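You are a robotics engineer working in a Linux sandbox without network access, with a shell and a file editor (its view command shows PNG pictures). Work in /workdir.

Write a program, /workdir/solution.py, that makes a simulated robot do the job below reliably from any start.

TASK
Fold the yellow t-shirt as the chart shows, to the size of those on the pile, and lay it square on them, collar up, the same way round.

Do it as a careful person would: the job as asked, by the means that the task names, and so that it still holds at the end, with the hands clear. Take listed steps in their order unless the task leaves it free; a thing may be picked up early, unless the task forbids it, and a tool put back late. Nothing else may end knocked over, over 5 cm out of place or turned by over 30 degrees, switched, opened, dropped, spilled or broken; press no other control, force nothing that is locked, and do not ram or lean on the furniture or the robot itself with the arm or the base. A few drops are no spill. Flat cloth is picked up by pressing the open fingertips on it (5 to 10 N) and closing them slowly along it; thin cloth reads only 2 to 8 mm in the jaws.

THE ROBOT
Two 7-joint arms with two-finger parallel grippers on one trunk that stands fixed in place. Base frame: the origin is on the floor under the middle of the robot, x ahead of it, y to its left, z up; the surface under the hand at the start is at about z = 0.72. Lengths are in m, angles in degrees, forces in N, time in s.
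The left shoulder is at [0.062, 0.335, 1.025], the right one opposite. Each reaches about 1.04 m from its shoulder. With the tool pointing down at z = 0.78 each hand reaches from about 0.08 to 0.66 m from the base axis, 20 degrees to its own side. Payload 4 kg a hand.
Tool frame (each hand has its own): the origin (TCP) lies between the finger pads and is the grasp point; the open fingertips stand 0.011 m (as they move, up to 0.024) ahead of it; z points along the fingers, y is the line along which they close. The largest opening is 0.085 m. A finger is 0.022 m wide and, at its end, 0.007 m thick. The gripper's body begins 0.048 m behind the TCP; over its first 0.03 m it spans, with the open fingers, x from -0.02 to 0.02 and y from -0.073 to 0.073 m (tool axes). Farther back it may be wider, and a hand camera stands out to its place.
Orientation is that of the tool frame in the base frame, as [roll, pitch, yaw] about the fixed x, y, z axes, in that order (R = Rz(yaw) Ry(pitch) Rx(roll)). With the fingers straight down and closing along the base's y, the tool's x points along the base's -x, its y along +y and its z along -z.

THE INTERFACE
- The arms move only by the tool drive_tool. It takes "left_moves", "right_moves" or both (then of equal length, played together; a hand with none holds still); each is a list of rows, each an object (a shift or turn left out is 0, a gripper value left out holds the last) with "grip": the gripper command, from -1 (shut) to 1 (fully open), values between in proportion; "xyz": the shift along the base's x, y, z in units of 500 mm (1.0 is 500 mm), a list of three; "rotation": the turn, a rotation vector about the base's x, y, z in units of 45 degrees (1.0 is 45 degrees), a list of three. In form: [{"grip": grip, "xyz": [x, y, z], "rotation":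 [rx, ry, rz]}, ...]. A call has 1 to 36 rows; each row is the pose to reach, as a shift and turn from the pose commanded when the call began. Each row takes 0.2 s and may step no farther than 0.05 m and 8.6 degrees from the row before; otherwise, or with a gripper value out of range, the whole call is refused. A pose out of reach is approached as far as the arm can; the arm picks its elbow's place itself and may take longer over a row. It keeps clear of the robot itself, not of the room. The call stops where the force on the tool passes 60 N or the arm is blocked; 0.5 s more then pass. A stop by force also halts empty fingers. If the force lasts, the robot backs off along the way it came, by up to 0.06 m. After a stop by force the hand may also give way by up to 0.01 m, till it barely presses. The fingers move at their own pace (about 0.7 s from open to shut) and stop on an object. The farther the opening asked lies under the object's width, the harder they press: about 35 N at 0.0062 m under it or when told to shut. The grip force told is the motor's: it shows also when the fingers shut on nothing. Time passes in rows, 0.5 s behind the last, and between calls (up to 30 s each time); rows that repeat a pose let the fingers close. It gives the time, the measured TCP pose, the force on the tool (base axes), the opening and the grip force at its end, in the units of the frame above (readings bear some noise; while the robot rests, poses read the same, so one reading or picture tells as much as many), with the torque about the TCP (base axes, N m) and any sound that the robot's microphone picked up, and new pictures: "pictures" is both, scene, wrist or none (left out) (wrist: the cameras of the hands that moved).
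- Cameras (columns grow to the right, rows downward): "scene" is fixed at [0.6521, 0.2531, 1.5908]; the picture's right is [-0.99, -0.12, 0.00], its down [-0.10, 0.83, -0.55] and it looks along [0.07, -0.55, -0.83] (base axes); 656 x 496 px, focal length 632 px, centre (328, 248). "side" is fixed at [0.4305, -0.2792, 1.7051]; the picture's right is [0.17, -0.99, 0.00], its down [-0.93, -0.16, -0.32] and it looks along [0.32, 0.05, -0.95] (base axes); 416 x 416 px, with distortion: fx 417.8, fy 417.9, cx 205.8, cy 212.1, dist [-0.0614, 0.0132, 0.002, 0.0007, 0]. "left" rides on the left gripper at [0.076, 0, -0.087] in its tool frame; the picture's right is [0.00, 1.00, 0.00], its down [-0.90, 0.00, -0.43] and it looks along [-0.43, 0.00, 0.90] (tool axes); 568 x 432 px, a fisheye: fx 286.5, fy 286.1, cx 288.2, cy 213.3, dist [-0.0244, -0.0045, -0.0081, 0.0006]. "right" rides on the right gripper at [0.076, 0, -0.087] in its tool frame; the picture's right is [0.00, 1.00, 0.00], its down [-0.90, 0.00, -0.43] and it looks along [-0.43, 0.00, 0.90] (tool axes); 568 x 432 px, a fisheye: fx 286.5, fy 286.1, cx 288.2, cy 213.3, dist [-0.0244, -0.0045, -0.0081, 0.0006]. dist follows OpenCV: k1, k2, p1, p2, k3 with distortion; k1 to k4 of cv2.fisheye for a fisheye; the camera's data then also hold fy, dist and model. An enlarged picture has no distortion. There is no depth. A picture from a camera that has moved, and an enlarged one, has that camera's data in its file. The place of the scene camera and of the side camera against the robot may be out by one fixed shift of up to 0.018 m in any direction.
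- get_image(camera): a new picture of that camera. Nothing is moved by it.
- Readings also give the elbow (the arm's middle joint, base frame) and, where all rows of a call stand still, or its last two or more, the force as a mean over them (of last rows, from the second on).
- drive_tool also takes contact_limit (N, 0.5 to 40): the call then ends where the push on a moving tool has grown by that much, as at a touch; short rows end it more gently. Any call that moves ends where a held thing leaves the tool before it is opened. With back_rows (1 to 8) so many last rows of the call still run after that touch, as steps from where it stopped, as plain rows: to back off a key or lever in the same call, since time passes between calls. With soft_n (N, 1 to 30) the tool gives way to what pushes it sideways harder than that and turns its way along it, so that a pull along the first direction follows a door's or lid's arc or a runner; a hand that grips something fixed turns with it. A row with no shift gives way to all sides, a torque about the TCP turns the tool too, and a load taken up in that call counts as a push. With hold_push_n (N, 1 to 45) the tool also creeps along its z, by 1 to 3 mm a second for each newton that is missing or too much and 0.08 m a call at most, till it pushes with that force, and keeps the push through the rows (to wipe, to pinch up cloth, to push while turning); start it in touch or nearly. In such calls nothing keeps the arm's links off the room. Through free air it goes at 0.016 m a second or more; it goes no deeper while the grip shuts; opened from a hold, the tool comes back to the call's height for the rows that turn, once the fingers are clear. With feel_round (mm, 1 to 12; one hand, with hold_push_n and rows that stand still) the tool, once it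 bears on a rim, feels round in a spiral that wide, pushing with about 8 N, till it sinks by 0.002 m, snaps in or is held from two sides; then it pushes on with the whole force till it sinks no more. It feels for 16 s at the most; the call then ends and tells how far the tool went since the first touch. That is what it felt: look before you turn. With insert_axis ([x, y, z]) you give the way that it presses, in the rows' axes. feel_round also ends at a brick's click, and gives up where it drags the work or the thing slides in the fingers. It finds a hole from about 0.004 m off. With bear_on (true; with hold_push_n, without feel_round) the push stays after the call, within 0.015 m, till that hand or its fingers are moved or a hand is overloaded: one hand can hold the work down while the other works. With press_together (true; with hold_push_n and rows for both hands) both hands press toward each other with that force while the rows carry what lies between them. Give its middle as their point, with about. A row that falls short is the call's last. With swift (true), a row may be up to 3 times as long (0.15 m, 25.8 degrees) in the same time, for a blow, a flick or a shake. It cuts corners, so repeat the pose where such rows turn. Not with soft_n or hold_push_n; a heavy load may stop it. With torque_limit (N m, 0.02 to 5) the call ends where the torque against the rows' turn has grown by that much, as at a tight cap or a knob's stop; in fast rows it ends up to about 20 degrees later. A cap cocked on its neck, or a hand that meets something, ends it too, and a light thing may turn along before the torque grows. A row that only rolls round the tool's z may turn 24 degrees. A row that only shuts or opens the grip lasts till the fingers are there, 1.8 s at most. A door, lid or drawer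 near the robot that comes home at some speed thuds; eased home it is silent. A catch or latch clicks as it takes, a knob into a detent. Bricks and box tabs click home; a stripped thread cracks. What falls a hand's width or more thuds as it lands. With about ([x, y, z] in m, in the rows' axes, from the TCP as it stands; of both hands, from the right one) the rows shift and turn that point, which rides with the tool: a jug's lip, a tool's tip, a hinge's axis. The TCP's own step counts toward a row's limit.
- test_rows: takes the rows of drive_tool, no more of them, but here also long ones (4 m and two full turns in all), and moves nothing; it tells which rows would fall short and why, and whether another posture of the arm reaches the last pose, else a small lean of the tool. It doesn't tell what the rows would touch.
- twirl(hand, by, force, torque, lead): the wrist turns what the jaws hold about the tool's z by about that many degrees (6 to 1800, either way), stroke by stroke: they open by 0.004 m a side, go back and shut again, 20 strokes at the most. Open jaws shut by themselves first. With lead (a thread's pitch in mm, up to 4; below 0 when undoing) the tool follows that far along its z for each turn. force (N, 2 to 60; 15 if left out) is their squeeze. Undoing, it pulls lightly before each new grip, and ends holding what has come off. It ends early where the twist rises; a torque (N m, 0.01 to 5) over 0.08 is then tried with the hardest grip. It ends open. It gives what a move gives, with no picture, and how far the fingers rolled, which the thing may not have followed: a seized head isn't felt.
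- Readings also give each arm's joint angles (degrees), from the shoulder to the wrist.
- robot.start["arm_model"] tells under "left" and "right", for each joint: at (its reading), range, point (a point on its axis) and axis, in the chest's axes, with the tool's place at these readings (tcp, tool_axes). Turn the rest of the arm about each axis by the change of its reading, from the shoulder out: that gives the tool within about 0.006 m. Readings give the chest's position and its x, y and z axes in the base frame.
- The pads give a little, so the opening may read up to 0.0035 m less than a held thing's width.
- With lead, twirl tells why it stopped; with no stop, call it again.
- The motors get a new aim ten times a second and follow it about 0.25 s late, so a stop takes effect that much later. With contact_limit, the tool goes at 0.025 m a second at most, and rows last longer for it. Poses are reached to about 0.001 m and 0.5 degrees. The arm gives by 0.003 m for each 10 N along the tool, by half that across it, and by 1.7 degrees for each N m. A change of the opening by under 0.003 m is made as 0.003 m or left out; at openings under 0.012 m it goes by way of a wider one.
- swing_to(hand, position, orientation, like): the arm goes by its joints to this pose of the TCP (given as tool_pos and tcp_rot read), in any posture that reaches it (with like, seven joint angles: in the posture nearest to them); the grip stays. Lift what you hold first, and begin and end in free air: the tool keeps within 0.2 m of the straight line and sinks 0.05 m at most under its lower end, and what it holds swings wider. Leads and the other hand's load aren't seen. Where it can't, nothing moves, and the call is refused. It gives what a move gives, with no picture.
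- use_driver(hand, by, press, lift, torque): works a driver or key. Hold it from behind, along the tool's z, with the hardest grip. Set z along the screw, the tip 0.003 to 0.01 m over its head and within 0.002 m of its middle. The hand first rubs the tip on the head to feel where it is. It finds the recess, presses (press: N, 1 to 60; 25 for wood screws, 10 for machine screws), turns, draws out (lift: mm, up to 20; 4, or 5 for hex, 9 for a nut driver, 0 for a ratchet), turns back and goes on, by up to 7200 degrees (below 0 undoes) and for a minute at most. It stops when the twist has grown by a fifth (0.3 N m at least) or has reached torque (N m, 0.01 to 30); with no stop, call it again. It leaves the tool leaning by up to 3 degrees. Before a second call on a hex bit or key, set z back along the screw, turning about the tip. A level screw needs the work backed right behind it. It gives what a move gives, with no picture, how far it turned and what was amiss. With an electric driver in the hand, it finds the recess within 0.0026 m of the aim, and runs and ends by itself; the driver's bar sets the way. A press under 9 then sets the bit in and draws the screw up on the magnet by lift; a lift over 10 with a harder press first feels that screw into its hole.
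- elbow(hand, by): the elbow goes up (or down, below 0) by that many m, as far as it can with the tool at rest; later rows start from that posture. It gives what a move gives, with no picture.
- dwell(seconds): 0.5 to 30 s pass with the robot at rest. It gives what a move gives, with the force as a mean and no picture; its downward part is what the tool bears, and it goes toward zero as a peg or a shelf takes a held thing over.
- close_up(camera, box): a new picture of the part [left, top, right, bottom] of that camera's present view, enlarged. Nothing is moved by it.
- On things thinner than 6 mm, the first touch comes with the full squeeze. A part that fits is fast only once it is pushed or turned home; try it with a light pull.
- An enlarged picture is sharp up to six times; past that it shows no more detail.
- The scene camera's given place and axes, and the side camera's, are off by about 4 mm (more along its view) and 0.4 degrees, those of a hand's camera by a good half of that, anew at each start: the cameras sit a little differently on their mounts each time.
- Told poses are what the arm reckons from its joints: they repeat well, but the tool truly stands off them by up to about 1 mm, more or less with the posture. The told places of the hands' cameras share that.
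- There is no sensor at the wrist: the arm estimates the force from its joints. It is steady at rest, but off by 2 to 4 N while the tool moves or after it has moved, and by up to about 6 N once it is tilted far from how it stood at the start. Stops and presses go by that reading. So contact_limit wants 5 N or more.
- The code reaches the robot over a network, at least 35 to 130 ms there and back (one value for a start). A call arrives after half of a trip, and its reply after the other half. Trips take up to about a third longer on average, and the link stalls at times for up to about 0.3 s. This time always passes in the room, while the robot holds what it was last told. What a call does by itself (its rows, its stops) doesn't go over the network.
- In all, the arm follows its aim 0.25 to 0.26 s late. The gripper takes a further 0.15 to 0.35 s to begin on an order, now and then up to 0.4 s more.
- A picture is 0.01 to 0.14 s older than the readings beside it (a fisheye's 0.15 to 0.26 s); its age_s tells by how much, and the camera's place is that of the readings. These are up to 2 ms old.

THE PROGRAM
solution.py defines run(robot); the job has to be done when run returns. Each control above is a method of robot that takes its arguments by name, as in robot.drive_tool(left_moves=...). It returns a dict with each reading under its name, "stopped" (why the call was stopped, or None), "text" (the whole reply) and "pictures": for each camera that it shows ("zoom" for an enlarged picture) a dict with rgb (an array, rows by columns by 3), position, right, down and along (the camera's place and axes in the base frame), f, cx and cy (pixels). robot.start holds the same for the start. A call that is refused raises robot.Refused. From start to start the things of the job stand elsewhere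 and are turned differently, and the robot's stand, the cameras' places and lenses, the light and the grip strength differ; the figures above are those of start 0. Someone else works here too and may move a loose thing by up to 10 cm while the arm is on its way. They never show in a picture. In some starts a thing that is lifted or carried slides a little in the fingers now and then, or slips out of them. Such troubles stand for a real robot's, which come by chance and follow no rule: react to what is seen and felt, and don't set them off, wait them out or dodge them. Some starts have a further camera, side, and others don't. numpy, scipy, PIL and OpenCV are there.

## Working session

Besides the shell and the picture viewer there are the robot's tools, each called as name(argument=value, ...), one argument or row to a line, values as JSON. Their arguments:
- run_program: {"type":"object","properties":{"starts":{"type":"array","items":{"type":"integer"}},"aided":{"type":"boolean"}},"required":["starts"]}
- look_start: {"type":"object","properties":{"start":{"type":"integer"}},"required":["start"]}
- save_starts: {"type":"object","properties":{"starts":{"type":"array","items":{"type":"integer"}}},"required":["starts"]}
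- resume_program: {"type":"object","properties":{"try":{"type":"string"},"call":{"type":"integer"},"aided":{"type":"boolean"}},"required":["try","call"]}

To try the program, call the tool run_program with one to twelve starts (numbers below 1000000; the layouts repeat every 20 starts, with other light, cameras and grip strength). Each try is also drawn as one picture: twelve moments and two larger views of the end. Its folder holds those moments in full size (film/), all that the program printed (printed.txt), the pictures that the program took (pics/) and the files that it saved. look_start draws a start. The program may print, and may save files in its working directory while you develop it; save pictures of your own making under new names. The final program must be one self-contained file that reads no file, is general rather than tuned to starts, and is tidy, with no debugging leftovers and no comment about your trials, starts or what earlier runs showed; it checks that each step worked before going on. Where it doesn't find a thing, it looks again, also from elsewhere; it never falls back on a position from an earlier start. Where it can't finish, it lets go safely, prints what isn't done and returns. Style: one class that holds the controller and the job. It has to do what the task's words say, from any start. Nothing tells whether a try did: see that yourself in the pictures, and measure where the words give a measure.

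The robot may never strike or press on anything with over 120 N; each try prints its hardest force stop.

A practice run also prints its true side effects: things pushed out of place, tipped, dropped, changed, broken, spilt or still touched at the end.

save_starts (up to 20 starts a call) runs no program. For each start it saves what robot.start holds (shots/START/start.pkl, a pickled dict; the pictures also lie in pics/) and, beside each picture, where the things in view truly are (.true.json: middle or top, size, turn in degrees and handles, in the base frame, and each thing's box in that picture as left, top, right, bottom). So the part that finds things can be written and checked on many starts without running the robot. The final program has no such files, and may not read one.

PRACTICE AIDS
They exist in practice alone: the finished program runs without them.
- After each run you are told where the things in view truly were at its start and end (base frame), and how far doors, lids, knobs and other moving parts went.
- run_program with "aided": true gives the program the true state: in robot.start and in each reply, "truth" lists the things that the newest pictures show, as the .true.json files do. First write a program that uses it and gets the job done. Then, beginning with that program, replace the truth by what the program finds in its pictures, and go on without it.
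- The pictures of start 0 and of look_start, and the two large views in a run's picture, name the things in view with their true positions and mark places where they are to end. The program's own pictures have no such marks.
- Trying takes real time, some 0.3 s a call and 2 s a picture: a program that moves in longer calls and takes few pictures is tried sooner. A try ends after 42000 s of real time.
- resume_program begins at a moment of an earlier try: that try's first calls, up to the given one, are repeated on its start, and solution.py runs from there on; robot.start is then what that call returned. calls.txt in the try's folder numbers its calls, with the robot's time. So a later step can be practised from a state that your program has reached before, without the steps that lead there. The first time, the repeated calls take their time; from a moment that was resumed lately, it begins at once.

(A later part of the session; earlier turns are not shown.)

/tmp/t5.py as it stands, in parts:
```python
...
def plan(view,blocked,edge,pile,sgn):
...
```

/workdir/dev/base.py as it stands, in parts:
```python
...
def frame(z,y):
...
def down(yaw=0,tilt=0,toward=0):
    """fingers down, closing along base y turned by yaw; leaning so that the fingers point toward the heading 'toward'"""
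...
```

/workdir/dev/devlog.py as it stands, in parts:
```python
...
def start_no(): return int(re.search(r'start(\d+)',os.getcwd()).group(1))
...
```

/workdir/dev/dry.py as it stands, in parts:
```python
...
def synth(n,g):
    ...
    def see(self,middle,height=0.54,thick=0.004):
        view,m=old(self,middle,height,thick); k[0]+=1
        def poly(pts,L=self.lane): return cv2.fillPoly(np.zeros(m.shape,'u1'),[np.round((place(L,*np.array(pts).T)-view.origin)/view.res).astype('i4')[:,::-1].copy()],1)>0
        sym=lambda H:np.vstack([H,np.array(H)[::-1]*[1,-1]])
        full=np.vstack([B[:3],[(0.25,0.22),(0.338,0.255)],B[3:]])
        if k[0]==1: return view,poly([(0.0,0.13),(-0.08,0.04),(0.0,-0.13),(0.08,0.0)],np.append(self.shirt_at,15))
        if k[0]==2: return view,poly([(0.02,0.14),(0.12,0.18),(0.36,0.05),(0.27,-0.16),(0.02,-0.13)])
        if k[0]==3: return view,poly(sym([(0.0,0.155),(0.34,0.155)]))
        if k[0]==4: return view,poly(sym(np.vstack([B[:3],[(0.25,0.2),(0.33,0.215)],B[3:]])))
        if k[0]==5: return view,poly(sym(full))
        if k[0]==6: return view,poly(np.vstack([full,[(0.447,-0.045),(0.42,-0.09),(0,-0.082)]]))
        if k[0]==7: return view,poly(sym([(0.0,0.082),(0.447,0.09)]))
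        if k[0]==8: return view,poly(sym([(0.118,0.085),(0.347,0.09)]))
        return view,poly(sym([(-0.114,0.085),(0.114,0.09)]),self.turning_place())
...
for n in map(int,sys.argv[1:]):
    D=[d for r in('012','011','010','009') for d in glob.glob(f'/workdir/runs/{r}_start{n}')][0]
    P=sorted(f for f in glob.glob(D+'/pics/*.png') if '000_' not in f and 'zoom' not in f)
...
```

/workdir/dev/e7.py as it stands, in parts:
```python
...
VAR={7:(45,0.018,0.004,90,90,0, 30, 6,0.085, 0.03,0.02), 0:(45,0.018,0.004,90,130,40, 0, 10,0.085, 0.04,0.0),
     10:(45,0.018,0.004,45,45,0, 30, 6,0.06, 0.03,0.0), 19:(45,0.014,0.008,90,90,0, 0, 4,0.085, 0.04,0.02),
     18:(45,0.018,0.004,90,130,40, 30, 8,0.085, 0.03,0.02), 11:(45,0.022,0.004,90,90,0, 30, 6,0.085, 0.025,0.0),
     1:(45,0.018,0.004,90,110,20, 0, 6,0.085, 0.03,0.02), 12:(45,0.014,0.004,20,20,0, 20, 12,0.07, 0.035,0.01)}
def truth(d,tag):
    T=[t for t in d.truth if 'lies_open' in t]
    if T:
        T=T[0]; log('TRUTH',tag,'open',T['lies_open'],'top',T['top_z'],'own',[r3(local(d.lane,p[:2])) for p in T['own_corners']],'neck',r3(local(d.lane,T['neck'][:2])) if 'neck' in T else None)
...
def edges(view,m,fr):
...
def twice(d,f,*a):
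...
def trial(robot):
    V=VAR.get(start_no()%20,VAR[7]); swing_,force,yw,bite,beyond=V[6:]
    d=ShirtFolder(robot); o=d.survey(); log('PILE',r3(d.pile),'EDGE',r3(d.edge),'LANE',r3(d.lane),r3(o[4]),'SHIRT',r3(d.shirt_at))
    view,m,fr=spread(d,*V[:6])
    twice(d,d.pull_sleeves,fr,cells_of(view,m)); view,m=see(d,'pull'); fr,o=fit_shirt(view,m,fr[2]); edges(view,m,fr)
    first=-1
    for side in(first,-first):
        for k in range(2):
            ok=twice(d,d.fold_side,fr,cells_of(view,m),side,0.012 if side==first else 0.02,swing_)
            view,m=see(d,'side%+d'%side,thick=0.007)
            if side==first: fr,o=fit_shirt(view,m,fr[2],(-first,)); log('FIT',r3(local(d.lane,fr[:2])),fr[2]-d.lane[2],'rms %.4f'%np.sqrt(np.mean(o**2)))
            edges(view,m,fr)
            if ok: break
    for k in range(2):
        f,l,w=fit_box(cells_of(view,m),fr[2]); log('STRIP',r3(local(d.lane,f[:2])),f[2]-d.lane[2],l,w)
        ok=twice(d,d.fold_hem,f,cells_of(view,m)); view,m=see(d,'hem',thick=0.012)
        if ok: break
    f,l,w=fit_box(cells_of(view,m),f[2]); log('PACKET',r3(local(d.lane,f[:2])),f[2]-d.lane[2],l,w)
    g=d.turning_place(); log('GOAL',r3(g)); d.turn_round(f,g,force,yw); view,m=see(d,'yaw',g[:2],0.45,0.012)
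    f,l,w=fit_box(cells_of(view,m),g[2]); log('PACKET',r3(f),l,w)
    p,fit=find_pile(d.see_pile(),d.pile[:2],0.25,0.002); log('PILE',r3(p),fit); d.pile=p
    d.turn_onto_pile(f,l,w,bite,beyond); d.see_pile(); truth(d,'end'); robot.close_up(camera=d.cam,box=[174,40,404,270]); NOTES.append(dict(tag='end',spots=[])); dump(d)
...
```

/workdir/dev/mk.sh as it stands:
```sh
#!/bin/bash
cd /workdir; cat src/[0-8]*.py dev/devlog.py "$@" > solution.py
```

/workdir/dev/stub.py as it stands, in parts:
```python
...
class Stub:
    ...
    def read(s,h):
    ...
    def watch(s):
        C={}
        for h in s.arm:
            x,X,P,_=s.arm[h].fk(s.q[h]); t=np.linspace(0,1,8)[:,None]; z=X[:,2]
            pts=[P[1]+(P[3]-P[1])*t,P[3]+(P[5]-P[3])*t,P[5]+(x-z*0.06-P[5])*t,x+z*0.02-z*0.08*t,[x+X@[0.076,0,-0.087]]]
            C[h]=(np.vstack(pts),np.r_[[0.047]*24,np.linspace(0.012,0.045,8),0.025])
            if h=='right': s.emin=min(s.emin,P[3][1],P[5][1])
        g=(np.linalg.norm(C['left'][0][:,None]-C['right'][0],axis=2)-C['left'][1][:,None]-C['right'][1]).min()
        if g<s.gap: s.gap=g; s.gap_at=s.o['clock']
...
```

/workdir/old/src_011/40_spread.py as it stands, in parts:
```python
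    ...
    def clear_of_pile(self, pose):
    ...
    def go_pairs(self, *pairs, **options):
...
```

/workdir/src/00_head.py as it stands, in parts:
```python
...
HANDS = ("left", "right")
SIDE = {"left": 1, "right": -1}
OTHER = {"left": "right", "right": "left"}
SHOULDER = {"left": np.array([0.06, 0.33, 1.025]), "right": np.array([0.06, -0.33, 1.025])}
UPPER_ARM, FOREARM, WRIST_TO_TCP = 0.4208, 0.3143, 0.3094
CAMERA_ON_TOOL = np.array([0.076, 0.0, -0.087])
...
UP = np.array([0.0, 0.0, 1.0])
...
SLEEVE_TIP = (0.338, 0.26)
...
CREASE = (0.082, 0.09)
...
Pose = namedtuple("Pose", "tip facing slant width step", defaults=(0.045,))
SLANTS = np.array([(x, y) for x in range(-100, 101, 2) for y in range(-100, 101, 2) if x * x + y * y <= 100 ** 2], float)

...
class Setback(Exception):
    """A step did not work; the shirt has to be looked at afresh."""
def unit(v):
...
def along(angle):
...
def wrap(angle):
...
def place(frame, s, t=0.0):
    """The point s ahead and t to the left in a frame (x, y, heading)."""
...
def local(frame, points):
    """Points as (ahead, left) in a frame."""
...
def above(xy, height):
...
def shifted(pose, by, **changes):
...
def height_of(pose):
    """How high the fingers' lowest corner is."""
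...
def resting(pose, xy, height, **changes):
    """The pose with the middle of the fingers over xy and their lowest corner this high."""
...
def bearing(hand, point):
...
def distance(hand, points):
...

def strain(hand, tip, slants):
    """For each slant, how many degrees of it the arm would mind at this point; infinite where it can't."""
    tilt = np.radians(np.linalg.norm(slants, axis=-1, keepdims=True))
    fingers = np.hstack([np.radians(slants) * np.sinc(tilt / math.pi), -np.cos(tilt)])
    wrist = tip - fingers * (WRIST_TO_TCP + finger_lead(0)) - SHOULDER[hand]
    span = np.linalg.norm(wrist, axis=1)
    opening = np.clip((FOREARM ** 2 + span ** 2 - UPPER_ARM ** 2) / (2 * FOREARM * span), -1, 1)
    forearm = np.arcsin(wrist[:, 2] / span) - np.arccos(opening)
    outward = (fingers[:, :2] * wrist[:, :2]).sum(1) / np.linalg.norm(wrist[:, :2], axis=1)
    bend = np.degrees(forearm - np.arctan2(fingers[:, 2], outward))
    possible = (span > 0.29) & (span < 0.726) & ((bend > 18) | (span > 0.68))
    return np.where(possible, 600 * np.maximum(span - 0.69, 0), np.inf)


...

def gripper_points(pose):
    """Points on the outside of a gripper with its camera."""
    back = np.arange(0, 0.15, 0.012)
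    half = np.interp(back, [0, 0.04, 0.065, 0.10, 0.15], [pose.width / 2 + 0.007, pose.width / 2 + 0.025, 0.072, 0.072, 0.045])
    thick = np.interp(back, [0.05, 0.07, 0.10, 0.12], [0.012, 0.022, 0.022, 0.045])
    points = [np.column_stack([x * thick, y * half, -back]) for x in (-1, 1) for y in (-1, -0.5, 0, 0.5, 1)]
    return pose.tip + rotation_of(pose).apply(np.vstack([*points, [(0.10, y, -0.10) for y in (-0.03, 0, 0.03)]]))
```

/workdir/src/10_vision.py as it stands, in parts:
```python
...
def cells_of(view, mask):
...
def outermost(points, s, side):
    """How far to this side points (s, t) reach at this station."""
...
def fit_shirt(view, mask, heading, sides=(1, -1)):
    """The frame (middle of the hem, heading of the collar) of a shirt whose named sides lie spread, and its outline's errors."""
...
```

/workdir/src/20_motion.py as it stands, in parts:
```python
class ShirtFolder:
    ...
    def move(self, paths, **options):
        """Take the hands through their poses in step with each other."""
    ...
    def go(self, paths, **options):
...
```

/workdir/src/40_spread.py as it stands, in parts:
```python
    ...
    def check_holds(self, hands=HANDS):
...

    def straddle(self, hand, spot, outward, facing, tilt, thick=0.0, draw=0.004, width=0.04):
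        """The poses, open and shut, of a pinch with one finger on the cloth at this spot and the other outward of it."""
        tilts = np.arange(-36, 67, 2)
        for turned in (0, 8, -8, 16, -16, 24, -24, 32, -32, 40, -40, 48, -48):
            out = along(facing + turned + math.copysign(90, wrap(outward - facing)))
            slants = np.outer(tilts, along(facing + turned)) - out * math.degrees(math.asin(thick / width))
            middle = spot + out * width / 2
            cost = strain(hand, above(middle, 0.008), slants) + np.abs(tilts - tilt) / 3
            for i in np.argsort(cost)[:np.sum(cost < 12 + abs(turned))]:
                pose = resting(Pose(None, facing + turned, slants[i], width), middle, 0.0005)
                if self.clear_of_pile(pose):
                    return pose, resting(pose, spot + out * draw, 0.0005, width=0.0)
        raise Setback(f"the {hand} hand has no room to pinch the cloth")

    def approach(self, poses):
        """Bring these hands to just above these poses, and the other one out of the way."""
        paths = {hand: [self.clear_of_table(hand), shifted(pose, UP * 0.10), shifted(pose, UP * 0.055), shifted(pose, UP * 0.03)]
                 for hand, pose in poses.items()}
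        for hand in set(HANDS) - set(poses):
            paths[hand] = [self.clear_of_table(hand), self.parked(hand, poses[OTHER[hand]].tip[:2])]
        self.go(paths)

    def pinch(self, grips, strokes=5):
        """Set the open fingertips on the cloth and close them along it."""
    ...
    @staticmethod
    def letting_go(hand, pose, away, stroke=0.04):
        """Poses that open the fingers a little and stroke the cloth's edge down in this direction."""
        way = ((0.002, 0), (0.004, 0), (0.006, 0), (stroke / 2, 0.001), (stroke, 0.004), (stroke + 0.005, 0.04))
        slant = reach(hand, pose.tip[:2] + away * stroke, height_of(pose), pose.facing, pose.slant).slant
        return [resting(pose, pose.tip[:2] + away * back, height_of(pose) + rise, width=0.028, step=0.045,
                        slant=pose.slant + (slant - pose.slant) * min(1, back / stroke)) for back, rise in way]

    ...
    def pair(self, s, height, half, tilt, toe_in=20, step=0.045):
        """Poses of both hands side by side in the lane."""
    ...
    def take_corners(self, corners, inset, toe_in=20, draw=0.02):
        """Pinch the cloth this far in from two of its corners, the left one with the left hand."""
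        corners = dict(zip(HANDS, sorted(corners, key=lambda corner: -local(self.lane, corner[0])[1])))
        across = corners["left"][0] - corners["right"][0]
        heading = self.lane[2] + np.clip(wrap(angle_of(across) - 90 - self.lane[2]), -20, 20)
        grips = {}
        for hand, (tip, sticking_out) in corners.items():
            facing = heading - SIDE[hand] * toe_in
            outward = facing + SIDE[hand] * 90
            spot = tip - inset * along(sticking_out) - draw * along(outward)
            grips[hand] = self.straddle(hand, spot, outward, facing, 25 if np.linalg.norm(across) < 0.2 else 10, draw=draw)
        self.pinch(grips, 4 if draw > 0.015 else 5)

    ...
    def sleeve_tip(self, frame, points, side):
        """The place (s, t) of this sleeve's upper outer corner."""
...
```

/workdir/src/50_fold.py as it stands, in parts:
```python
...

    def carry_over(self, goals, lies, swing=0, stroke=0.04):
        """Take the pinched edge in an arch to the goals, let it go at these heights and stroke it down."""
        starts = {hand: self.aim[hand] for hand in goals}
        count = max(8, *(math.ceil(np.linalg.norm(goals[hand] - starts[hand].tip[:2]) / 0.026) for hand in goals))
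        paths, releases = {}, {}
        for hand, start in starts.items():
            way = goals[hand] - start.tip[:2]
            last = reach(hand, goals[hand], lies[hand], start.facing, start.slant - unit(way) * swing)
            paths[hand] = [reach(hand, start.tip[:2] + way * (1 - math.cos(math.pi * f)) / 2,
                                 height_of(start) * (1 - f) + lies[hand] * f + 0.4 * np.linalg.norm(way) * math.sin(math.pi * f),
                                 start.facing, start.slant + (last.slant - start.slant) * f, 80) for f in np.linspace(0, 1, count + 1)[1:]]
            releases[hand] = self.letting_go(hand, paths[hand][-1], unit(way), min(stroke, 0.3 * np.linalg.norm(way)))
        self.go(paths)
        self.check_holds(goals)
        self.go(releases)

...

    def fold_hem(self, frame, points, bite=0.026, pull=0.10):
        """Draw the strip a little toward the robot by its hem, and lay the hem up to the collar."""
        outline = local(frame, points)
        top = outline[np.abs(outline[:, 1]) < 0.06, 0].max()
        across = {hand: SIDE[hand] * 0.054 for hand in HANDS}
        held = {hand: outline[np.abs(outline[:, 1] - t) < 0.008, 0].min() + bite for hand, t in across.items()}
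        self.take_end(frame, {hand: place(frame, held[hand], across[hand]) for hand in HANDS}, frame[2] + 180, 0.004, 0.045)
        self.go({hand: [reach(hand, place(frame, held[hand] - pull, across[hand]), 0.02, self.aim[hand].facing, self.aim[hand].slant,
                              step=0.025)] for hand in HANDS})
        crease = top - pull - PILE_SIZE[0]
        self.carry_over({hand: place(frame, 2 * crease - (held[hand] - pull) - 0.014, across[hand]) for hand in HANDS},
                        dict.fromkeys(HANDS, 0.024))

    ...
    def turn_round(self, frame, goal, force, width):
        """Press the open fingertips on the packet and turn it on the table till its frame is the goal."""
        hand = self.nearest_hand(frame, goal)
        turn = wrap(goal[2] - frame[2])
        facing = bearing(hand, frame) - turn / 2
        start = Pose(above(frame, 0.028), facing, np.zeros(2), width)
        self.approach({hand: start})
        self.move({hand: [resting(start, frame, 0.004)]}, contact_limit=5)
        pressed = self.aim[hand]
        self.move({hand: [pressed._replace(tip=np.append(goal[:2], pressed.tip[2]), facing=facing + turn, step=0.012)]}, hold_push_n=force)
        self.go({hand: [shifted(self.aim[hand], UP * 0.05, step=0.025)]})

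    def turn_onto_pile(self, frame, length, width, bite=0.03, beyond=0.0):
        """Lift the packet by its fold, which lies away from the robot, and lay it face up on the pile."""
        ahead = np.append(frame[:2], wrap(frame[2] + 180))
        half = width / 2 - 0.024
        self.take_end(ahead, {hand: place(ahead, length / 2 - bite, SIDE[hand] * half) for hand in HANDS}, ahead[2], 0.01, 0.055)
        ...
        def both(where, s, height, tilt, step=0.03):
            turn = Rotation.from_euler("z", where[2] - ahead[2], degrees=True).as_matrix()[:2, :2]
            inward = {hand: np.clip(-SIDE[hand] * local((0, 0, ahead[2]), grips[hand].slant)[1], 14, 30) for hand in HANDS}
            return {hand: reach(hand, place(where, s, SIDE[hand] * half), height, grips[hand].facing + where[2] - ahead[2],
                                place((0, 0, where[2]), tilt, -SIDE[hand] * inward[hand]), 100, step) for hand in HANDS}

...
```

```bash
cd /workdir; python3 - <<'E'
import re
p='src/00_head.py'; s=open(p).read()
a=s.index('def strain('); b=s.index('def gripper_points')
s=s[:a]+'''def arm_axis(hand, tip, slants):
    """For each slant, points along the arm with its elbow up, the wrist's distance from the shoulder, and the points' radii."""
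    tilt = np.radians(np.linalg.norm(slants, axis=-1, keepdims=True))
    fingers = np.hstack([np.radians(slants) * np.sinc(tilt / math.pi), -np.cos(tilt)])
    wrist = tip - fingers * WRIST_TO_TIP
    span = np.linalg.norm(wrist - SHOULDER[hand], axis=1, keepdims=True)
    ahead = (wrist - SHOULDER[hand]) / span
    upward = UP - ahead * ahead[:, 2:]
    cosine = np.clip((UPPER_ARM ** 2 + span ** 2 - FOREARM ** 2) / (2 * UPPER_ARM * span), -1, 1)
    elbow = SHOULDER[hand] + UPPER_ARM * (cosine * ahead + np.sqrt(1 - cosine ** 2) * upward / np.linalg.norm(upward, axis=1, keepdims=True))
    points = [SHOULDER[hand] + (elbow - SHOULDER[hand]) * f for f in (0, 0.6, 0.8)]
    points += [elbow + (wrist - elbow) * f for f in (0, 0.25, 0.5, 0.75)]
    points += [tip - fingers * back for back in (WRIST_TO_TIP, 0.26, 0.19, 0.12, 0.06)]
    return np.stack(points, 1), span[:, 0], np.array([0.06] * 10 + [0.072, 0.04])


def strain(hand, tip, slants, other=None):
    """For each slant, how much the arm minds it at this point, beside the other hand's pose; infinite where it can't."""
    points, span, radii = arm_axis(hand, tip, slants)
    cost = np.where((span > 0.3) & (span < 0.726), 600 * np.maximum(span - 0.69, 0) + 300 * np.maximum(0.38 - span, 0), np.inf)
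    if other:
        apart = np.linalg.norm(points[:, :, None] - arm_axis(OTHER[hand], other.tip, other.slant[None])[0][0], axis=-1)
        gap = (apart - radii - radii[:, None]).min((1, 2))
        cost += np.where(gap > 0, 800 * np.maximum(0.035 - gap, 0), np.inf)
    return cost


def reach(hand, xy, height, facing, slant, most=66, step=0.045, other=None):
    """A shut hand's pose over xy within the arm's reach, with a slant as near to this one as can be."""
    slants = SLANTS[np.linalg.norm(SLANTS, axis=1) <= most]
    cost = strain(hand, above(xy, height + 0.008), slants, other) + np.linalg.norm(slants - slant, axis=1)
    if np.isinf(cost.min()):
        raise Setback(f"the {hand} hand does not reach {np.round(xy, 2)}")
    return resting(Pose(None, facing, slants[np.argmin(cost)], 0.0, step), xy, height)


def far_first(spots):
    """The hands, beginning with the one that has to stretch more."""
    return sorted(spots, key=lambda hand: -distance(hand, spots[hand]))


def reach_together(wishes, most=66, step=0.045):
    """Poses for the hands' wishes (xy, height, facing, slant); the nearer hand makes way for the farther one."""
    poses = {}
    for hand in far_first({hand: wish[0] for hand, wish in wishes.items()}):
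        poses[hand] = reach(hand, *wishes[hand], most, step, poses.get(OTHER[hand]))
    return poses


'''+s[b:]
s=s.replace("UPPER_ARM, FOREARM, WRIST_TO_TCP = 0.4208, 0.3143, 0.3094","UPPER_ARM, FOREARM, WRIST_TO_TIP = 0.4208, 0.3143, 0.3333")
s=s.replace("for x in range(-100, 101, 2) for y in range(-100, 101, 2) if","for x in range(-99, 100, 3) for y in range(-99, 100, 3) if")
open(p,'w').write(s)

p='src/40_spread.py'; s=open(p).read()
a=s.index('    def straddle('); b=s.index('    def approach')
s=s[:a]+'''    def straddle(self, hand, spot, outward, facing, tilt, thick=0.0, draw=0.004, width=0.04, other=None, turns=(-48, 48)):
        """The poses, open and shut, of a pinch with one finger on the cloth at this spot and the other outward of it."""
        tilts = np.arange(-36, 67, 2)
        options = []
        for turned in range(turns[0], turns[1] + 1, 8):
            out = along(facing + turned + math.copysign(90, wrap(outward - facing)))
            slants = np.outer(tilts, along(facing + turned)) - out * math.degrees(math.asin(thick / width))
            costs = strain(hand, above(spot + out * width / 2, 0.008), slants, other) + np.abs(tilts - tilt) / 3 + abs(turned) / 2
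            options += [(cost, facing + turned, slant, out) for cost, slant in zip(costs, slants) if np.isfinite(cost)]
        for _, facing, slant, out in sorted(options, key=lambda option: option[0]):
            pose = resting(Pose(None, facing, slant, width), spot + out * width / 2, 0.0005)
            if self.clear_of_pile(pose):
                return pose, resting(pose, spot + out * draw, 0.0005, width=0.0)
        raise Setback(f"the {hand} hand has no room to pinch the cloth")

    def straddles(self, wishes, **options):
        """Pinches for the hands' wishes (spot, outward, facing, tilt); the nearer hand makes way for the farther one."""
        grips = {}
        for hand in far_first({hand: wish[0] for hand, wish in wishes.items()}):
            grips[hand] = self.straddle(hand, *wishes[hand], other=grips.get(OTHER[hand], [None])[0], **options)
        return grips

'''+s[b:]
s=s.replace('''        grips = {}
        for hand, (tip, sticking_out) in corners.items():''','''        wishes = {}
        for hand, (tip, sticking_out) in corners.items():''').replace('''            grips[hand] = self.straddle(hand, spot, outward, facing, 25 if np.linalg.norm(across) < 0.2 else 10, draw=draw)
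        self.pinch(grips, 4''','''            wishes[hand] = spot, outward, facing, 25 if np.linalg.norm(across) < 0.2 else 10
        self.pinch(self.straddles(wishes, draw=draw), 4''')
s=s.replace('''    def letting_go(hand, pose, away, stroke=0.04):''','''    def letting_go(hand, pose, away, stroke=0.04, other=None):''').replace("pose.facing, pose.slant).slant","pose.facing, pose.slant, other=other).slant")
open(p,'w').write(s)

p='src/50_fold.py'; s=open(p).read()
a=s.index('    def carry_over('); b=s.index('    def fold_hem')
s=s[:a]+'''    def arch(self, starts, goals, lies, swing=0, stroke=0.04):
        """The hands' ways in an arch to these goals and heights, and their ways for letting go and stroking the edge down."""
        ways = {hand: goals[hand] - starts[hand].tip[:2] for hand in goals}
        count = max(8, *(math.ceil(np.linalg.norm(way) / 0.026) for way in ways.values()))
        last = reach_together({hand: (goals[hand], lies[hand], start.facing, start.slant - unit(ways[hand]) * swing)
                               for hand, start in starts.items()})
        pairs = [reach_together({hand: (start.tip[:2] + ways[hand] * (1 - math.cos(math.pi * f)) / 2,
                                        height_of(start) * (1 - f) + lies[hand] * f + 0.4 * np.linalg.norm(ways[hand]) * math.sin(math.pi * f),
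                                        start.facing, start.slant + (last[hand].slant - start.slant) * f)
                                 for hand, start in starts.items()}, 80) for f in np.linspace(0, 1, count + 1)[1:]]
        releases = {}
        for hand in far_first(goals):
            releases[hand] = self.letting_go(hand, pairs[-1][hand], unit(ways[hand]), min(stroke, 0.3 * np.linalg.norm(ways[hand])),
                                             releases.get(OTHER[hand], [None])[-1])
        return {hand: [pair[hand] for pair in pairs] for hand in goals}, releases

    def carry_over(self, paths, releases):
        self.go(paths)
        self.check_holds(paths)
        self.go(releases)

    def fold_side(self, frame, points, side, lie, swing=0, bite=0.022):
        """Take one side by its sleeve and its hem, and lay it over onto the back."""
        outline = local(frame, points)
        hem = outline[side * outline[:, 1] > 0.11, 0].min() + 0.018
        sleeve, tip = self.sleeve_tip(frame, points, side)
        spots = [place(frame, hem, side * (outermost(outline, hem + 0.01, side) - bite)), place(frame, sleeve, tip - side * bite)]
        spread = [spots[0], place(frame, sleeve, side * (max(abs(tip), SLEEVE_TIP[1] - 0.008) - bite))]
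        crease = np.append(place(frame, 0, side * CREASE[0]), frame[2] + side * math.degrees((CREASE[1] - CREASE[0]) / 0.4))
        goals = [place(crease, *local(crease, spot) * (1, -1) + (0, side * 0.008)) for spot in spread]
        plans = []
        for hands in (HANDS, HANDS[::-1]):
            try:
                grips = self.straddles({hand: (spot, frame[2] + side * 90, frame[2], tilt) for hand, spot, tilt in zip(hands, spots, (20, 10))})
                ways = self.arch({hand: grips[hand][1] for hand in hands}, dict(zip(hands, goals)), dict(zip(hands, (0.010, lie))), swing)
            except Setback:
                continue
            effort = sum(np.linalg.norm(way[i].slant) ** 2 for way in ways[0].values() for i in (0, -1))
            plans.append((effort, grips, ways))
        if not plans:
            raise Setback("the hands do not reach that side")
        _, grips, ways = min(plans, key=lambda plan: plan[0])
        self.pinch(grips)
        self.carry_over(*ways)

    def take_end(self, frame, spots, outward, thick, width):
        """Pinch an end of the folded shirt at two spots, with the hands leaning apart."""
        far = far_first(spots)[0]
        self.pinch(self.straddles({hand: (spots[hand], outward, frame[2] - SIDE[far] * 90, 26 if hand == far else -14) for hand in HANDS},
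                                  thick=thick, width=width), 6)

'''+s[b:]
s=s.replace('''        self.carry_over({hand: place(frame, 2 * crease - (held[hand] - pull) - 0.014, across[hand]) for hand in HANDS},
                        dict.fromkeys(HANDS, 0.024))''','''        goals = {hand: place(frame, 2 * crease - (held[hand] - pull) - 0.014, across[hand]) for hand in HANDS}
        self.carry_over(*self.arch(self.aim, goals, dict.fromkeys(HANDS, 0.024)))''')
s=s.replace('''        self.go({hand: [reach(hand, place(frame, held[hand] - pull, across[hand]), 0.02, self.aim[hand].facing, self.aim[hand].slant,
                              step=0.025)] for hand in HANDS})''','''        self.go_pairs(reach_together({hand: (place(frame, held[hand] - pull, across[hand]), 0.02, *self.aim[hand][1:3]) for hand in HANDS},
                                     step=0.025))''')
s=s.replace('''            turn = Rotation.from_euler("z", where[2] - ahead[2], degrees=True).as_matrix()[:2, :2]
''','').replace('''            return {hand: reach(hand, place(where, s, SIDE[hand] * half), height, grips[hand].facing + where[2] - ahead[2],
                                place((0, 0, where[2]), tilt, -SIDE[hand] * inward[hand]), 100, step) for hand in HANDS}''','''            return reach_together({hand: (place(where, s, SIDE[hand] * half), height, grips[hand].facing + where[2] - ahead[2],
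                                          place((0, 0, where[2]), tilt, -SIDE[hand] * inward[hand])) for hand in HANDS}, 100, step)''')
open(p,'w').write(s)
E
sed -i "s/for r in('012','011'/for r in('011'/" dev/dry.py
sed -i 's/np.r_\[\[0.047\]\*24,np.linspace(0.012,0.045,8),0.025\]/np.r_[[0.055]*24,np.linspace(0.012,0.045,8),0.025]/' dev/stub.py
dev/mk.sh dev/e7.py; time python3 dev/dry.py 19 0 1 7 11 12 18 2>&1 | cut -c1-500; for n in 19 0 7 1 11 12 18; do echo == $n; grep -A30 FIT /tmp/x_start$n/log.txt | grep "GRIPS\|SETB"; done
```

```text
19 t 168 emin -0.61 gap -0.002 at 93 [] 0 ['PILE (.622,-.155,4.008) EDGE (.484,.289,.108) LANE (.505,.220,.000) (.061,.092,.139,.026,.025) SHIRT (.658,.213)\n']
0 t 171 emin -0.66 gap 0.017 at 111 ['short right t=133 [ 23.  79. -25.   2.  26. 104.  78.]', 'short right t=133 [ 25.  82. -22.   2.  24. 116.  90.]'] 13 ['PILE (.694,-.446,-13.760) EDGE (.481,-.279,.318) LANE (.520,.000,.000) (.117,.157,.179,.045,.128) SHIRT (.666,-.118)\n']
1 t 177 emin -0.74 gap 0.023 at 110 ['short right t=142 [  6.  77.  16.   2. -17. 102. -79.]', 'short right t=143 [  3.  86.  23.   2. -26. 114. -93.]'] 6 ['PILE (.397,-.536,-28.152) EDGE (.431,-.241,-44.594) LANE (.575,-.310,16.000) (.058,.074,.021,.021,.088) SHIRT (.614,-.240)\n']
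7 t 180 emin -0.56 gap -0.004 at 97 ['short left t=141 [ 22.  83.   6.   2.  -5. 112.  78.]', 'short left t=142 [ 20.  88.  13.   2. -15. 117.  82.]'] 9 ['PILE (.645,-.344,3.564) EDGE (.479,-.030,.596) LANE (.525,.035,4.000) (.088,.128,.150,.042,.073) SHIRT (.659,.035)\n']
EXC
11 t 90 emin -0.31 gap 0.120 at 60 [] 0 ['PILE (.719,-.113,19.164) EDGE (.481,.212,.329) LANE (.505,.265,.000) (.041,.070,.110,.028,.029) SHIRT (.664,.232)\n', 'SETBACK the hands do not reach that side\n', 'ValueError: zero-size array to reduction operation minimum which has no identity\n']
EXC
12 t 85 emin -0.32 gap 0.128 at 16 [] 0 ['PILE (.723,-.128,-7.330) EDGE (.530,.160,-.272) LANE (.565,.225,-4.000) (.026,.056,.104,.029,.032) SHIRT (.728,.228)\n', 'SETBACK the hands do not reach that side\n', 'ValueError: zero-size array to reduction operation minimum which has no identity\n']
EXC
18 t 90 emin -0.31 gap 0.127 at 16 [] 0 ['PILE (.740,-.097,14.513) EDGE (.481,.235,.326) LANE (.500,.280,.000) (.039,.067,.100,.024,.024) SHIRT (.617,.310)\n', 'SETBACK the hands do not reach that side\n', 'ValueError: zero-size array to reduction operation minimum which has no identity\n']
== 19
GRIPS l f0 s(16,0) r f0 s(32,0)
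GRIPS r f0 s(28,0) l f0 s(20,0)
GRIPS r f16 s(40,12) l f-0 s(20,-0)
GRIPS r f90 s(5,26) l f90 s(5,-14)
GRIPS r f76 s(-0,43) l f108 s(-2,-28)
== 0
GRIPS l f0 s(20,0) r f0 s(20,0)
GRIPS r f0 s(20,0) l f0 s(20,0)
GRIPS l f-0 s(20,-0) r f-0 s(20,-0)
GRIPS l f-90 s(5,-26) r f-90 s(5,14)
GRIPS l f-74 s(-2,-30) r f-106 s(-2,30)
== 7
GRIPS l f4 s(16,1) r f4 s(26,2)
GRIPS r f4 s(24,2) l f4 s(20,1)
GRIPS l f4 s(16,1) r f4 s(20,1)
GRIPS r f94 s(3,26) l f94 s(6,-14)
GRIPS l f-74 s(-0,-36) r f-114 s(-1,24)
== 1
GRIPS l f16 s(42,12) r f16 s(42,12)
GRIPS l f-32 s(56,-35) r f16 s(50,14)
GRIPS r f16 s(27,8) l f-8 s(51,-8)
GRIPS l f-74 s(12,-24) r f-74 s(1,15)
GRIPS l f-65 s(9,-44) r f-121 s(4,28)
== 11
GRIPS l f0 s(18,0) r f16 s(31,9)
SETBACK the hands do not reach that side
== 12
GRIPS l f-4 s(30,-2) r f28 s(34,18)
SETBACK the hands do not reach that side
== 18
GRIPS l f0 s(18,0) r f-16 s(58,-17)
SETBACK the hands do not reach that side
real	0m24.117s
user	0m23.876s
sys	0m0.359s
```

```bash
cd /workdir; python3 - <<'E'
p='src/50_fold.py'; s=open(p).read()
a=s.index('        facing = bearing(hand, frame) - turn / 2'); b=s.index('    def turn_onto_pile')
s=s[:a]+'''        facing = bearing(hand, frame) - turn / 4
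        lean = reach(hand, frame[:2], 0.02, facing, np.zeros(2)).slant
        start = Pose(above(frame, 0.028), facing, along(facing) * np.linalg.norm(lean), width)
        self.approach({hand: start})
        self.move({hand: [resting(start, frame, 0.004)]}, contact_limit=5)
        pressed = self.aim[hand]._replace(tip=np.append(goal[:2], self.aim[hand].tip[2]), slant=np.zeros(2), step=0.012)
        self.move({hand: [pressed._replace(facing=facing + turn * share) for share in (0.2, 1)]}, hold_push_n=force)
        self.go({hand: [shifted(self.aim[hand], UP * 0.05, step=0.025)]})

'''+s[b:]
s=s.replace("pull=0.10","pull=0.17")
open(p,'w').write(s)
p='dev/e7.py'; s=open(p).read()
a=s.index('VAR={'); b=s.index('def truth')
s=s[:a]+'''VAR={7:(45,0.018,0.004,90,90,0, 30, 6,0.085, 0.03,0.02,1), 0:(45,0.018,0.004,90,130,40, 0, 10,0.085, 0.04,0.0,1),
     10:(45,0.018,0.004,45,45,0, 30, 6,0.06, 0.03,0.0,0), 19:(45,0.014,0.008,90,90,0, 0, 4,0.085, 0.04,0.02,0),
     27:(45,0.018,0.004,90,130,40, 0, 8,0.085, 0.03,0.02,0), 20:(45,0.022,0.004,90,90,0, 30, 6,0.085, 0.025,0.0,0),
     1:(45,0.018,0.004,90,110,20, 0, 6,0.085, 0.03,0.02,1), 30:(45,0.014,0.004,20,20,0, 20, 12,0.07, 0.035,0.01,1)}
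'''+s[b:]
s=s.replace("VAR.get(start_no()%20,VAR[7]); swing_,force,yw,bite,beyond=V[6:]","VAR.get(start_no(),VAR[7]); swing_,force,yw,bite,beyond,pull=V[6:]")
s=s.replace("    twice(d,d.pull_sleeves,fr,cells_of(view,m)); view,m=see(d,'pull'); fr,o=fit_shirt(view,m,fr[2]); edges(view,m,fr)","    if pull: twice(d,d.pull_sleeves,fr,cells_of(view,m)); view,m=see(d,'pull'); fr,o=fit_shirt(view,m,fr[2])\n    edges(view,m,fr)")
open(p,'w').write(s)
E
sed -i "s/if k\[0\]==5: return/if k[0]==5 and not g['VAR'].get(n,g['VAR'][7])[-1]: k[0]+=1\n        if k[0]==5: return/; s/\[(0.118,0.085),(0.347,0.09)\]/[(0.048,0.085),(0.277,0.09)]/; s/for r in('011','010','009') for d in glob.glob(f'\/workdir\/runs\/{r}_start{n}')/for r in('011','010','009','008') for d in glob.glob(f'\/workdir\/runs\/{r}_start{n%20}')/" dev/dry.py
dev/mk.sh dev/e7.py; time python3 dev/dry.py 19 0 1 7 27 20 2>&1 | cut -c1-500; tail -32 /tmp/x_start7/log.txt | cut -c1-200
```

```text
19 t 160 emin -0.60 gap -0.005 at 90 [] 0 ['PILE (.622,-.155,4.008) EDGE (.484,.289,.108) LANE (.505,.220,.000) (.061,.092,.139,.026,.025) SHIRT (.658,.213)\n']
0 t 168 emin -0.66 gap 0.017 at 111 [] 0 ['PILE (.694,-.446,-13.760) EDGE (.481,-.279,.318) LANE (.520,.000,.000) (.117,.157,.179,.045,.128) SHIRT (.666,-.118)\n']
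1 t 178 emin -0.74 gap 0.023 at 110 [] 0 ['PILE (.397,-.536,-28.152) EDGE (.431,-.241,-44.594) LANE (.575,-.310,16.000) (.058,.074,.021,.021,.088) SHIRT (.614,-.240)\n']
7 t 177 emin -0.56 gap -0.004 at 97 [] 0 ['PILE (.645,-.344,3.564) EDGE (.479,-.030,.596) LANE (.525,.035,4.000) (.088,.128,.150,.042,.073) SHIRT (.659,.035)\n']
27 t 160 emin -0.59 gap 0.016 at 101 [] 0 ['PILE (.645,-.344,3.564) EDGE (.479,-.030,.596) LANE (.525,.035,4.000) (.088,.128,.150,.042,.073) SHIRT (.659,.035)\n']
20 t 158 emin -0.66 gap 0.008 at 82 [] 0 ['PILE (.694,-.446,-13.760) EDGE (.481,-.279,.318) LANE (.520,.000,.000) (.117,.157,.179,.045,.128) SHIRT (.666,-.118)\n']
GRIPS l f4 s(16,1) r f4 s(20,1)
approach 18r 0s t=108 L(.837,.311,.754) F(0,0,0) w40.0 J(3,68,4,42,-3,54,-4) e0.31 R(.532,.189,.754) F(0,0,0) w40.0 J(55,59,0,64,21,46,-65) e-0.04
pinch 10r 0s t=111 L(.840,.295,.724) F(0,0,0) w4.0 J(5,71,5,41,-3,52,-6) e0.30 R(.534,.173,.724) F(0,0,0) w4.0 J(54,60,1,68,22,41,-66) e-0.04
carry_over 12r 0s t=114 R(.541,.078,.737) F(0,0,0) w4.0 J(17,53,-21,106,26,-10,-48) e-0.24 L(.863,.010,.748) F(0,0,0) w4.0 J(41,76,30,42,8,35,-50) e0.07
carry_over 6r 0s t=116 L(.867,-.035,.789) F(0,0,0) w28.0 J(43,75,30,39,8,36,-52) e0.06 R(.544,.044,.784) F(0,0,0) w28.0 J(8,48,-28,109,30,-4,-48) e-0.29
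look_from 13r 0s t=119 L(.562,.037,1.140) F(0,0,0) w85.0 J(50,24,22,62,4,77,-36) e0.20 R(.594,-.410,1.040) F(0,0,0) w85.0 J(-37,32,-50,74,28,75,-20) e-0.47
swing 0s t=122 right True (-8,24,0,75,-0,70,0) (.231,-.361,1.408) 
EDGES ['(82,84,85,85,86,87,87,88,89,89,90)', '(84,85,85,86,87,87,88,89,89,90,91)']
STRIP (.223,.000) -0.24784114710368854 0.4488963637500447 0.17445366871264062
GRIPS r f94 s(3,26) l f94 s(6,-14)
approach 16r 0s t=126 R(.532,-.018,.758) F(0,0,0) w45.0 J(-0,52,-33,98,5,22,71) e-0.34 L(.524,.090,.756) F(0,0,0) w45.0 J(32,43,17,104,-46,32,-74) e0.18
pinch 11r 0s t=128 R(.550,-.016,.726) F(0,0,0) w4.0 J(0,57,-32,95,6,22,72) e-0.34 L(.542,.091,.724) F(0,0,0) w4.0 J(30,48,16,101,-48,30,-72) e0.18
fold_hem 7r 0s t=130 L(.376,.080,.743) F(0,0,0) w4.0 J(39,38,15,120,-48,29,-77) e0.17 R(.384,-.027,.745) F(0,0,0) w4.0 J(3,46,-33,119,2,12,66) e-0.32
carry_over 15r 0s t=134 L(.749,.105,.747) F(0,0,0) w4.0 J(19,69,25,43,-40,69,-90) e0.21 R(.755,-.003,.749) F(0,0,0) w4.0 J(8,73,-30,40,8,56,76) e-0.28
carry_over 6r 0s t=136 R(.800,-.000,.794) F(0,0,0) w28.0 J(7,73,-31,35,7,56,78) e-0.29 L(.794,.108,.790) F(0,0,0) w28.0 J(16,68,24,38,-42,68,-89) e0.22
look_from 14r 0s t=139 L(.562,.037,1.140) F(0,0,0) w85.0 J(52,25,25,62,2,77,-35) e0.19 R(.594,-.410,1.040) F(0,0,0) w85.0 J(-10,24,-1,75,1,70,-0) e-0.36
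PACKET (.163,-.000) -0.7478411471036885 0.2314259189198354 0.17743663704704965
GOAL (.630,-.028,180.000)
approach 13r 0s t=142 L(.687,.046,.778) F(0,0,0) w85.0 J(25,67,3,40,-3,73,46) e0.17 R(.595,-.405,1.040) F(0,0,0) w85.0 J(-9,24,-2,75,1,70,-0) e-0.36
turn_round 2r 0s t=143 L(.687,.046,.724) F(0,0,0) w85.0 J(25,71,3,42,-3,68,46) e0.17
turn_round 26r 0s t=149 L(.630,-.028,.724) F(0,0,0) w85.0 J(44,71,36,49,-37,69,-124) e0.06
turn_round 2r 0s t=150 L(.630,-.028,.774) F(0,0,0) w85.0 J(44,67,37,48,-36,74,-125) e0.06
look_from 15r 0s t=154 R(.480,-.038,1.050) F(0,0,0) w85.0 J(34,16,-12,90,21,59,-50) e-0.27 L(.593,.415,1.040) F(0,0,0) w85.0 J(6,25,24,76,-12,71,9) e0.32
PACKET (.630,-.028,180.500) 0.22978770568067194 0.17797158129863552
look_from 8r 0s t=156 R(.558,-.342,1.059) F(0,0,0) w85.0 J(-2,8,-1,99,0,47,0) e-0.34 L(.552,.108,1.040) F(0,0,0) w85.0 J(32,24,12,75,-6,71,4) e0.24
PILE (.645,-.344,3.564) 1
GRIPS l f-74 s(-0,-36) r f-114 s(-1,24)
approach 18r 0s t=160 L(.740,.046,.762) F(0,0,0) w55.0 J(4,73,-14,41,-25,64,77) e0.31 R(.740,-.103,.761) F(0,0,0) w55.0 J(10,70,10,40,-36,72,-108) e-0.26
pinch 11r 0s t=163 L(.718,.039,.728) F(0,0,0) w4.0 J(3,72,-15,50,-26,57,80) e0.31 R(.719,-.094,.726) F(0,0,0) w4.0 J(12,69,9,49,-37,64,-105) e-0.26
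turn_onto_pile 25r 0s t=169 L(.775,-.270,1.006) F(0,0,0) w4.0 J(34,58,-5,42,-18,27,47) e0.13 R(.784,-.400,1.003) F(0,0,0) w4.0 J(-14,51,13,41,-40,80,-85) e-0.42
turn_onto_pile 21r 0s t=173 L(.511,-.287,.824) F(0,0,0) w28.0 J(77,54,28,86,-16,3,19) e0.00 R(.519,-.416,.822) F(0,0,0) w28.0 J(-42,37,-6,120,-70,38,-11) e-0.50
look_from 16r 0s t=177 R(.558,-.342,1.059) F(0,0,0) w85.0 J(-7,8,-7,99,2,47,-1) e-0.34 L(.552,.108,1.040) F(0,0,0) w85.0 J(45,26,34,76,-17,72,13) e0.20
real	0m28.773s
user	0m27.741s
sys	0m0.781s
```

run_program(
  starts=[7,0,10,19,27,20,1,30],
  aided=true,
)

```text
start 7: the program ran to its end; ended at 232 s after 91 calls; force stops 0; side effects: print tee is still touched; picture: runs/013_start7/film.png
truly, at the start (base frame, m): yellow t-shirt middle [0.659, 0.033, 0.746], its own corners (two of the hem, then the upper outer ends) [[0.675, 0.024, 0.721], [0.651, 0.086, 0.721], [0.635, 0.125, 0.725], [0.712, -0.05, 0.721]], the middle of its top edge [0.676, 0.147, 0.721], 24% lying open; folded yellow t-shirt middle [0.645, -0.344, 0.751], turned -88.0 degrees; folded yellow t-shirt middle [0.656, -0.351, 0.73], turned -90.0 degrees
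truly, at the end (base frame, m): yellow t-shirt middle [0.674, 0.008, 0.739], its own corners (two of the hem, then the upper outer ends) [[0.495, -0.042, 0.725], [0.554, 0.049, 0.735], [0.647, -0.032, 0.745], [0.804, 0.052, 0.721]], the middle of its top edge [0.694, -0.007, 0.725], 27% lying open; folded yellow t-shirt middle [0.645, -0.344, 0.751], turned -88.0 degrees; folded yellow t-shirt middle [0.656, -0.351, 0.73], turned -90.0 degrees; folding chart middle [1.011, -0.372, 0.853], turned -101.0 degrees
EXC

start 0: the program ran to its end; ended at 238 s after 89 calls; force stops 0; side effects: none; picture: runs/013_start0/film.png
truly, at the start (base frame, m): yellow t-shirt middle [0.665, -0.122, 0.746], its own corners (two of the hem, then the upper outer ends) [[0.681, -0.131, 0.721], [0.656, -0.069, 0.721], [0.64, -0.03, 0.725], [0.719, -0.205, 0.721]], the middle of its top edge [0.682, -0.008, 0.721], 24% lying open; folded yellow t-shirt middle [0.693, -0.445, 0.751], turned -105.0 degrees; folded yellow t-shirt middle [0.701, -0.457, 0.73], turned -107.0 degrees
truly, at the end (base frame, m): yellow t-shirt middle [0.694, -0.424, 0.767], its own corners (two of the hem, then the upper outer ends) [[0.692, -0.355, 0.762], [0.67, -0.523, 0.765], [0.762, -0.583, 0.721], [0.767, -0.441, 0.77]], the middle of its top edge [0.818, -0.423, 0.743], 41% lying open; folded yellow t-shirt middle [0.693, -0.445, 0.751], turned -105.0 degrees; folded yellow t-shirt middle [0.701, -0.457, 0.73], turned -107.0 degrees

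start 10: the program ran to its end; ended at 128 s after 49 calls; force stops 0; side effects: none; picture: runs/013_start10/film.png
truly, at the start (base frame, m): yellow t-shirt middle [0.685, -0.051, 0.746], its own corners (two of the hem, then the upper outer ends) [[0.702, -0.061, 0.721], [0.678, 0.002, 0.721], [0.663, 0.041, 0.725], [0.738, -0.135, 0.721]], the middle of its top edge [0.705, 0.062, 0.721], 24% lying open; folded yellow t-shirt middle [0.672, -0.328, 0.751], turned -102.0 degrees; folded yellow t-shirt middle [0.68, -0.341, 0.73], turned -105.0 degrees
truly, at the end (base frame, m): yellow t-shirt middle [0.635, 0.128, 0.728], its own corners (two of the hem, then the upper outer ends) [[0.539, 0.387, 0.731], [0.687, 0.189, 0.724], [0.575, -0.063, 0.73], [0.818, 0.213, 0.73]], the middle of its top edge [0.716, -0.009, 0.722], 59% lying open; folded yellow t-shirt middle [0.672, -0.328, 0.751], turned -102.0 degrees; folded yellow t-shirt middle [0.68, -0.341, 0.73], turned -105.0 degrees
EXC

start 19: the program ran to its end; ended at 195 s after 75 calls; force stops 0; side effects: none; picture: runs/013_start19/film.png
truly, at the start (base frame, m): yellow t-shirt middle [0.653, 0.205, 0.746], its own corners (two of the hem, then the upper outer ends) [[0.668, 0.194, 0.721], [0.65, 0.258, 0.721], [0.638, 0.298, 0.725], [0.698, 0.117, 0.721]], the middle of its top edge [0.682, 0.316, 0.721], 24% lying open; folded yellow t-shirt middle [0.621, -0.153, 0.751], turned -87.0 degrees; folded yellow t-shirt middle [0.634, -0.158, 0.73], turned -89.0 degrees
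truly, at the end (base frame, m): yellow t-shirt middle [0.634, -0.153, 0.776], its own corners (two of the hem, then the upper outer ends) [[0.724, -0.059, 0.776], [0.703, -0.188, 0.763], [0.685, -0.106, 0.774], [0.693, -0.201, 0.783]], the middle of its top edge [0.745, -0.158, 0.743], 28% lying open; folded yellow t-shirt middle [0.621, -0.153, 0.751], turned -87.0 degrees; folded yellow t-shirt middle [0.634, -0.158, 0.73], turned -89.0 degrees

start 27: the program ran to its end; ended at 190 s after 73 calls; force stops 0; side effects: none; picture: runs/013_start27/film.png
truly, at the start (base frame, m): yellow t-shirt middle [0.659, 0.033, 0.746], its own corners (two of the hem, then the upper outer ends) [[0.675, 0.024, 0.721], [0.651, 0.086, 0.721], [0.635, 0.125, 0.725], [0.712, -0.05, 0.721]], the middle of its top edge [0.676, 0.147, 0.721], 24% lying open; folded yellow t-shirt middle [0.645, -0.344, 0.751], turned -88.0 degrees; folded yellow t-shirt middle [0.656, -0.351, 0.73], turned -90.0 degrees
truly, at the end (base frame, m): yellow t-shirt middle [0.64, -0.342, 0.779], its own corners (two of the hem, then the upper outer ends) [[0.697, -0.3, 0.766], [0.703, -0.362, 0.773], [0.703, -0.283, 0.763], [0.659, -0.393, 0.788]], the middle of its top edge [0.77, -0.32, 0.759], 25% lying open; folded yellow t-shirt middle [0.645, -0.344, 0.751], turned -88.0 degrees; folded yellow t-shirt middle [0.656, -0.351, 0.73], turned -90.0 degrees

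start 20: the program ran to its end; ended at 187 s after 74 calls; force stops 0; side effects: none; picture: runs/013_start20/film.png
truly, at the start (base frame, m): yellow t-shirt middle [0.665, -0.122, 0.746], its own corners (two of the hem, then the upper outer ends) [[0.681, -0.131, 0.721], [0.656, -0.069, 0.721], [0.64, -0.03, 0.725], [0.719, -0.205, 0.721]], the middle of its top edge [0.682, -0.008, 0.721], 24% lying open; folded yellow t-shirt middle [0.693, -0.445, 0.751], turned -105.0 degrees; folded yellow t-shirt middle [0.701, -0.457, 0.73], turned -107.0 degrees
truly, at the end (base frame, m): yellow t-shirt middle [0.707, -0.451, 0.775], its own corners (two of the hem, then the upper outer ends) [[0.791, -0.362, 0.757], [0.728, -0.532, 0.772], [0.772, -0.427, 0.772], [0.775, -0.485, 0.77]], the middle of its top edge [0.812, -0.487, 0.735], 30% lying open; folded yellow t-shirt middle [0.693, -0.445, 0.751], turned -105.0 degrees; folded yellow t-shirt middle [0.701, -0.457, 0.73], turned -107.0 degrees

start 1: the program ran to its end; ended at 219 s after 82 calls; force stops 0; side effects: none; picture: runs/013_start1/film.png
truly, at the start (base frame, m): yellow t-shirt middle [0.603, -0.242, 0.746], its own corners (two of the hem, then the upper outer ends) [[0.61, -0.259, 0.721], [0.63, -0.195, 0.721], [0.642, -0.155, 0.725], [0.594, -0.34, 0.721]], the middle of its top edge [0.688, -0.164, 0.721], 24% lying open; folded yellow t-shirt middle [0.4, -0.53, 0.751], turned -118.0 degrees; folded yellow t-shirt middle [0.409, -0.539, 0.73], turned -121.0 degrees
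truly, at the end (base frame, m): yellow t-shirt middle [0.392, -0.531, 0.777], its own corners (two of the hem, then the upper outer ends) [[0.448, -0.501, 0.771], [0.419, -0.579, 0.763], [0.457, -0.528, 0.763], [0.394, -0.594, 0.785]], the middle of its top edge [0.505, -0.596, 0.747], 30% lying open; folded yellow t-shirt middle [0.4, -0.53, 0.751], turned -118.0 degrees; folded yellow t-shirt middle [0.409, -0.539, 0.73], turned -121.0 degrees

start 30: the program ran to its end; ended at 179 s after 69 calls; force stops 0; side effects: none; picture: runs/013_start30/film.png
truly, at the start (base frame, m): yellow t-shirt middle [0.685, -0.051, 0.746], its own corners (two of the hem, then the upper outer ends) [[0.702, -0.061, 0.721], [0.678, 0.002, 0.721], [0.663, 0.041, 0.725], [0.738, -0.135, 0.721]], the middle of its top edge [0.705, 0.062, 0.721], 24% lying open; folded yellow t-shirt middle [0.672, -0.328, 0.751], turned -102.0 degrees; folded yellow t-shirt middle [0.68, -0.341, 0.73], turned -105.0 degrees
truly, at the end (base frame, m): yellow t-shirt middle [0.646, 0.012, 0.735], its own corners (two of the hem, then the upper outer ends) [[0.609, 0.034, 0.757], [0.617, 0.004, 0.747], [0.628, 0.049, 0.744], [0.609, -0.039, 0.739]], the middle of its top edge [0.528, 0.014, 0.722], 26% lying open; folded yellow t-shirt middle [0.672, -0.328, 0.751], turned -102.0 degrees; folded yellow t-shirt middle [0.68, -0.341, 0.73], turned -105.0 degrees
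EXC
```

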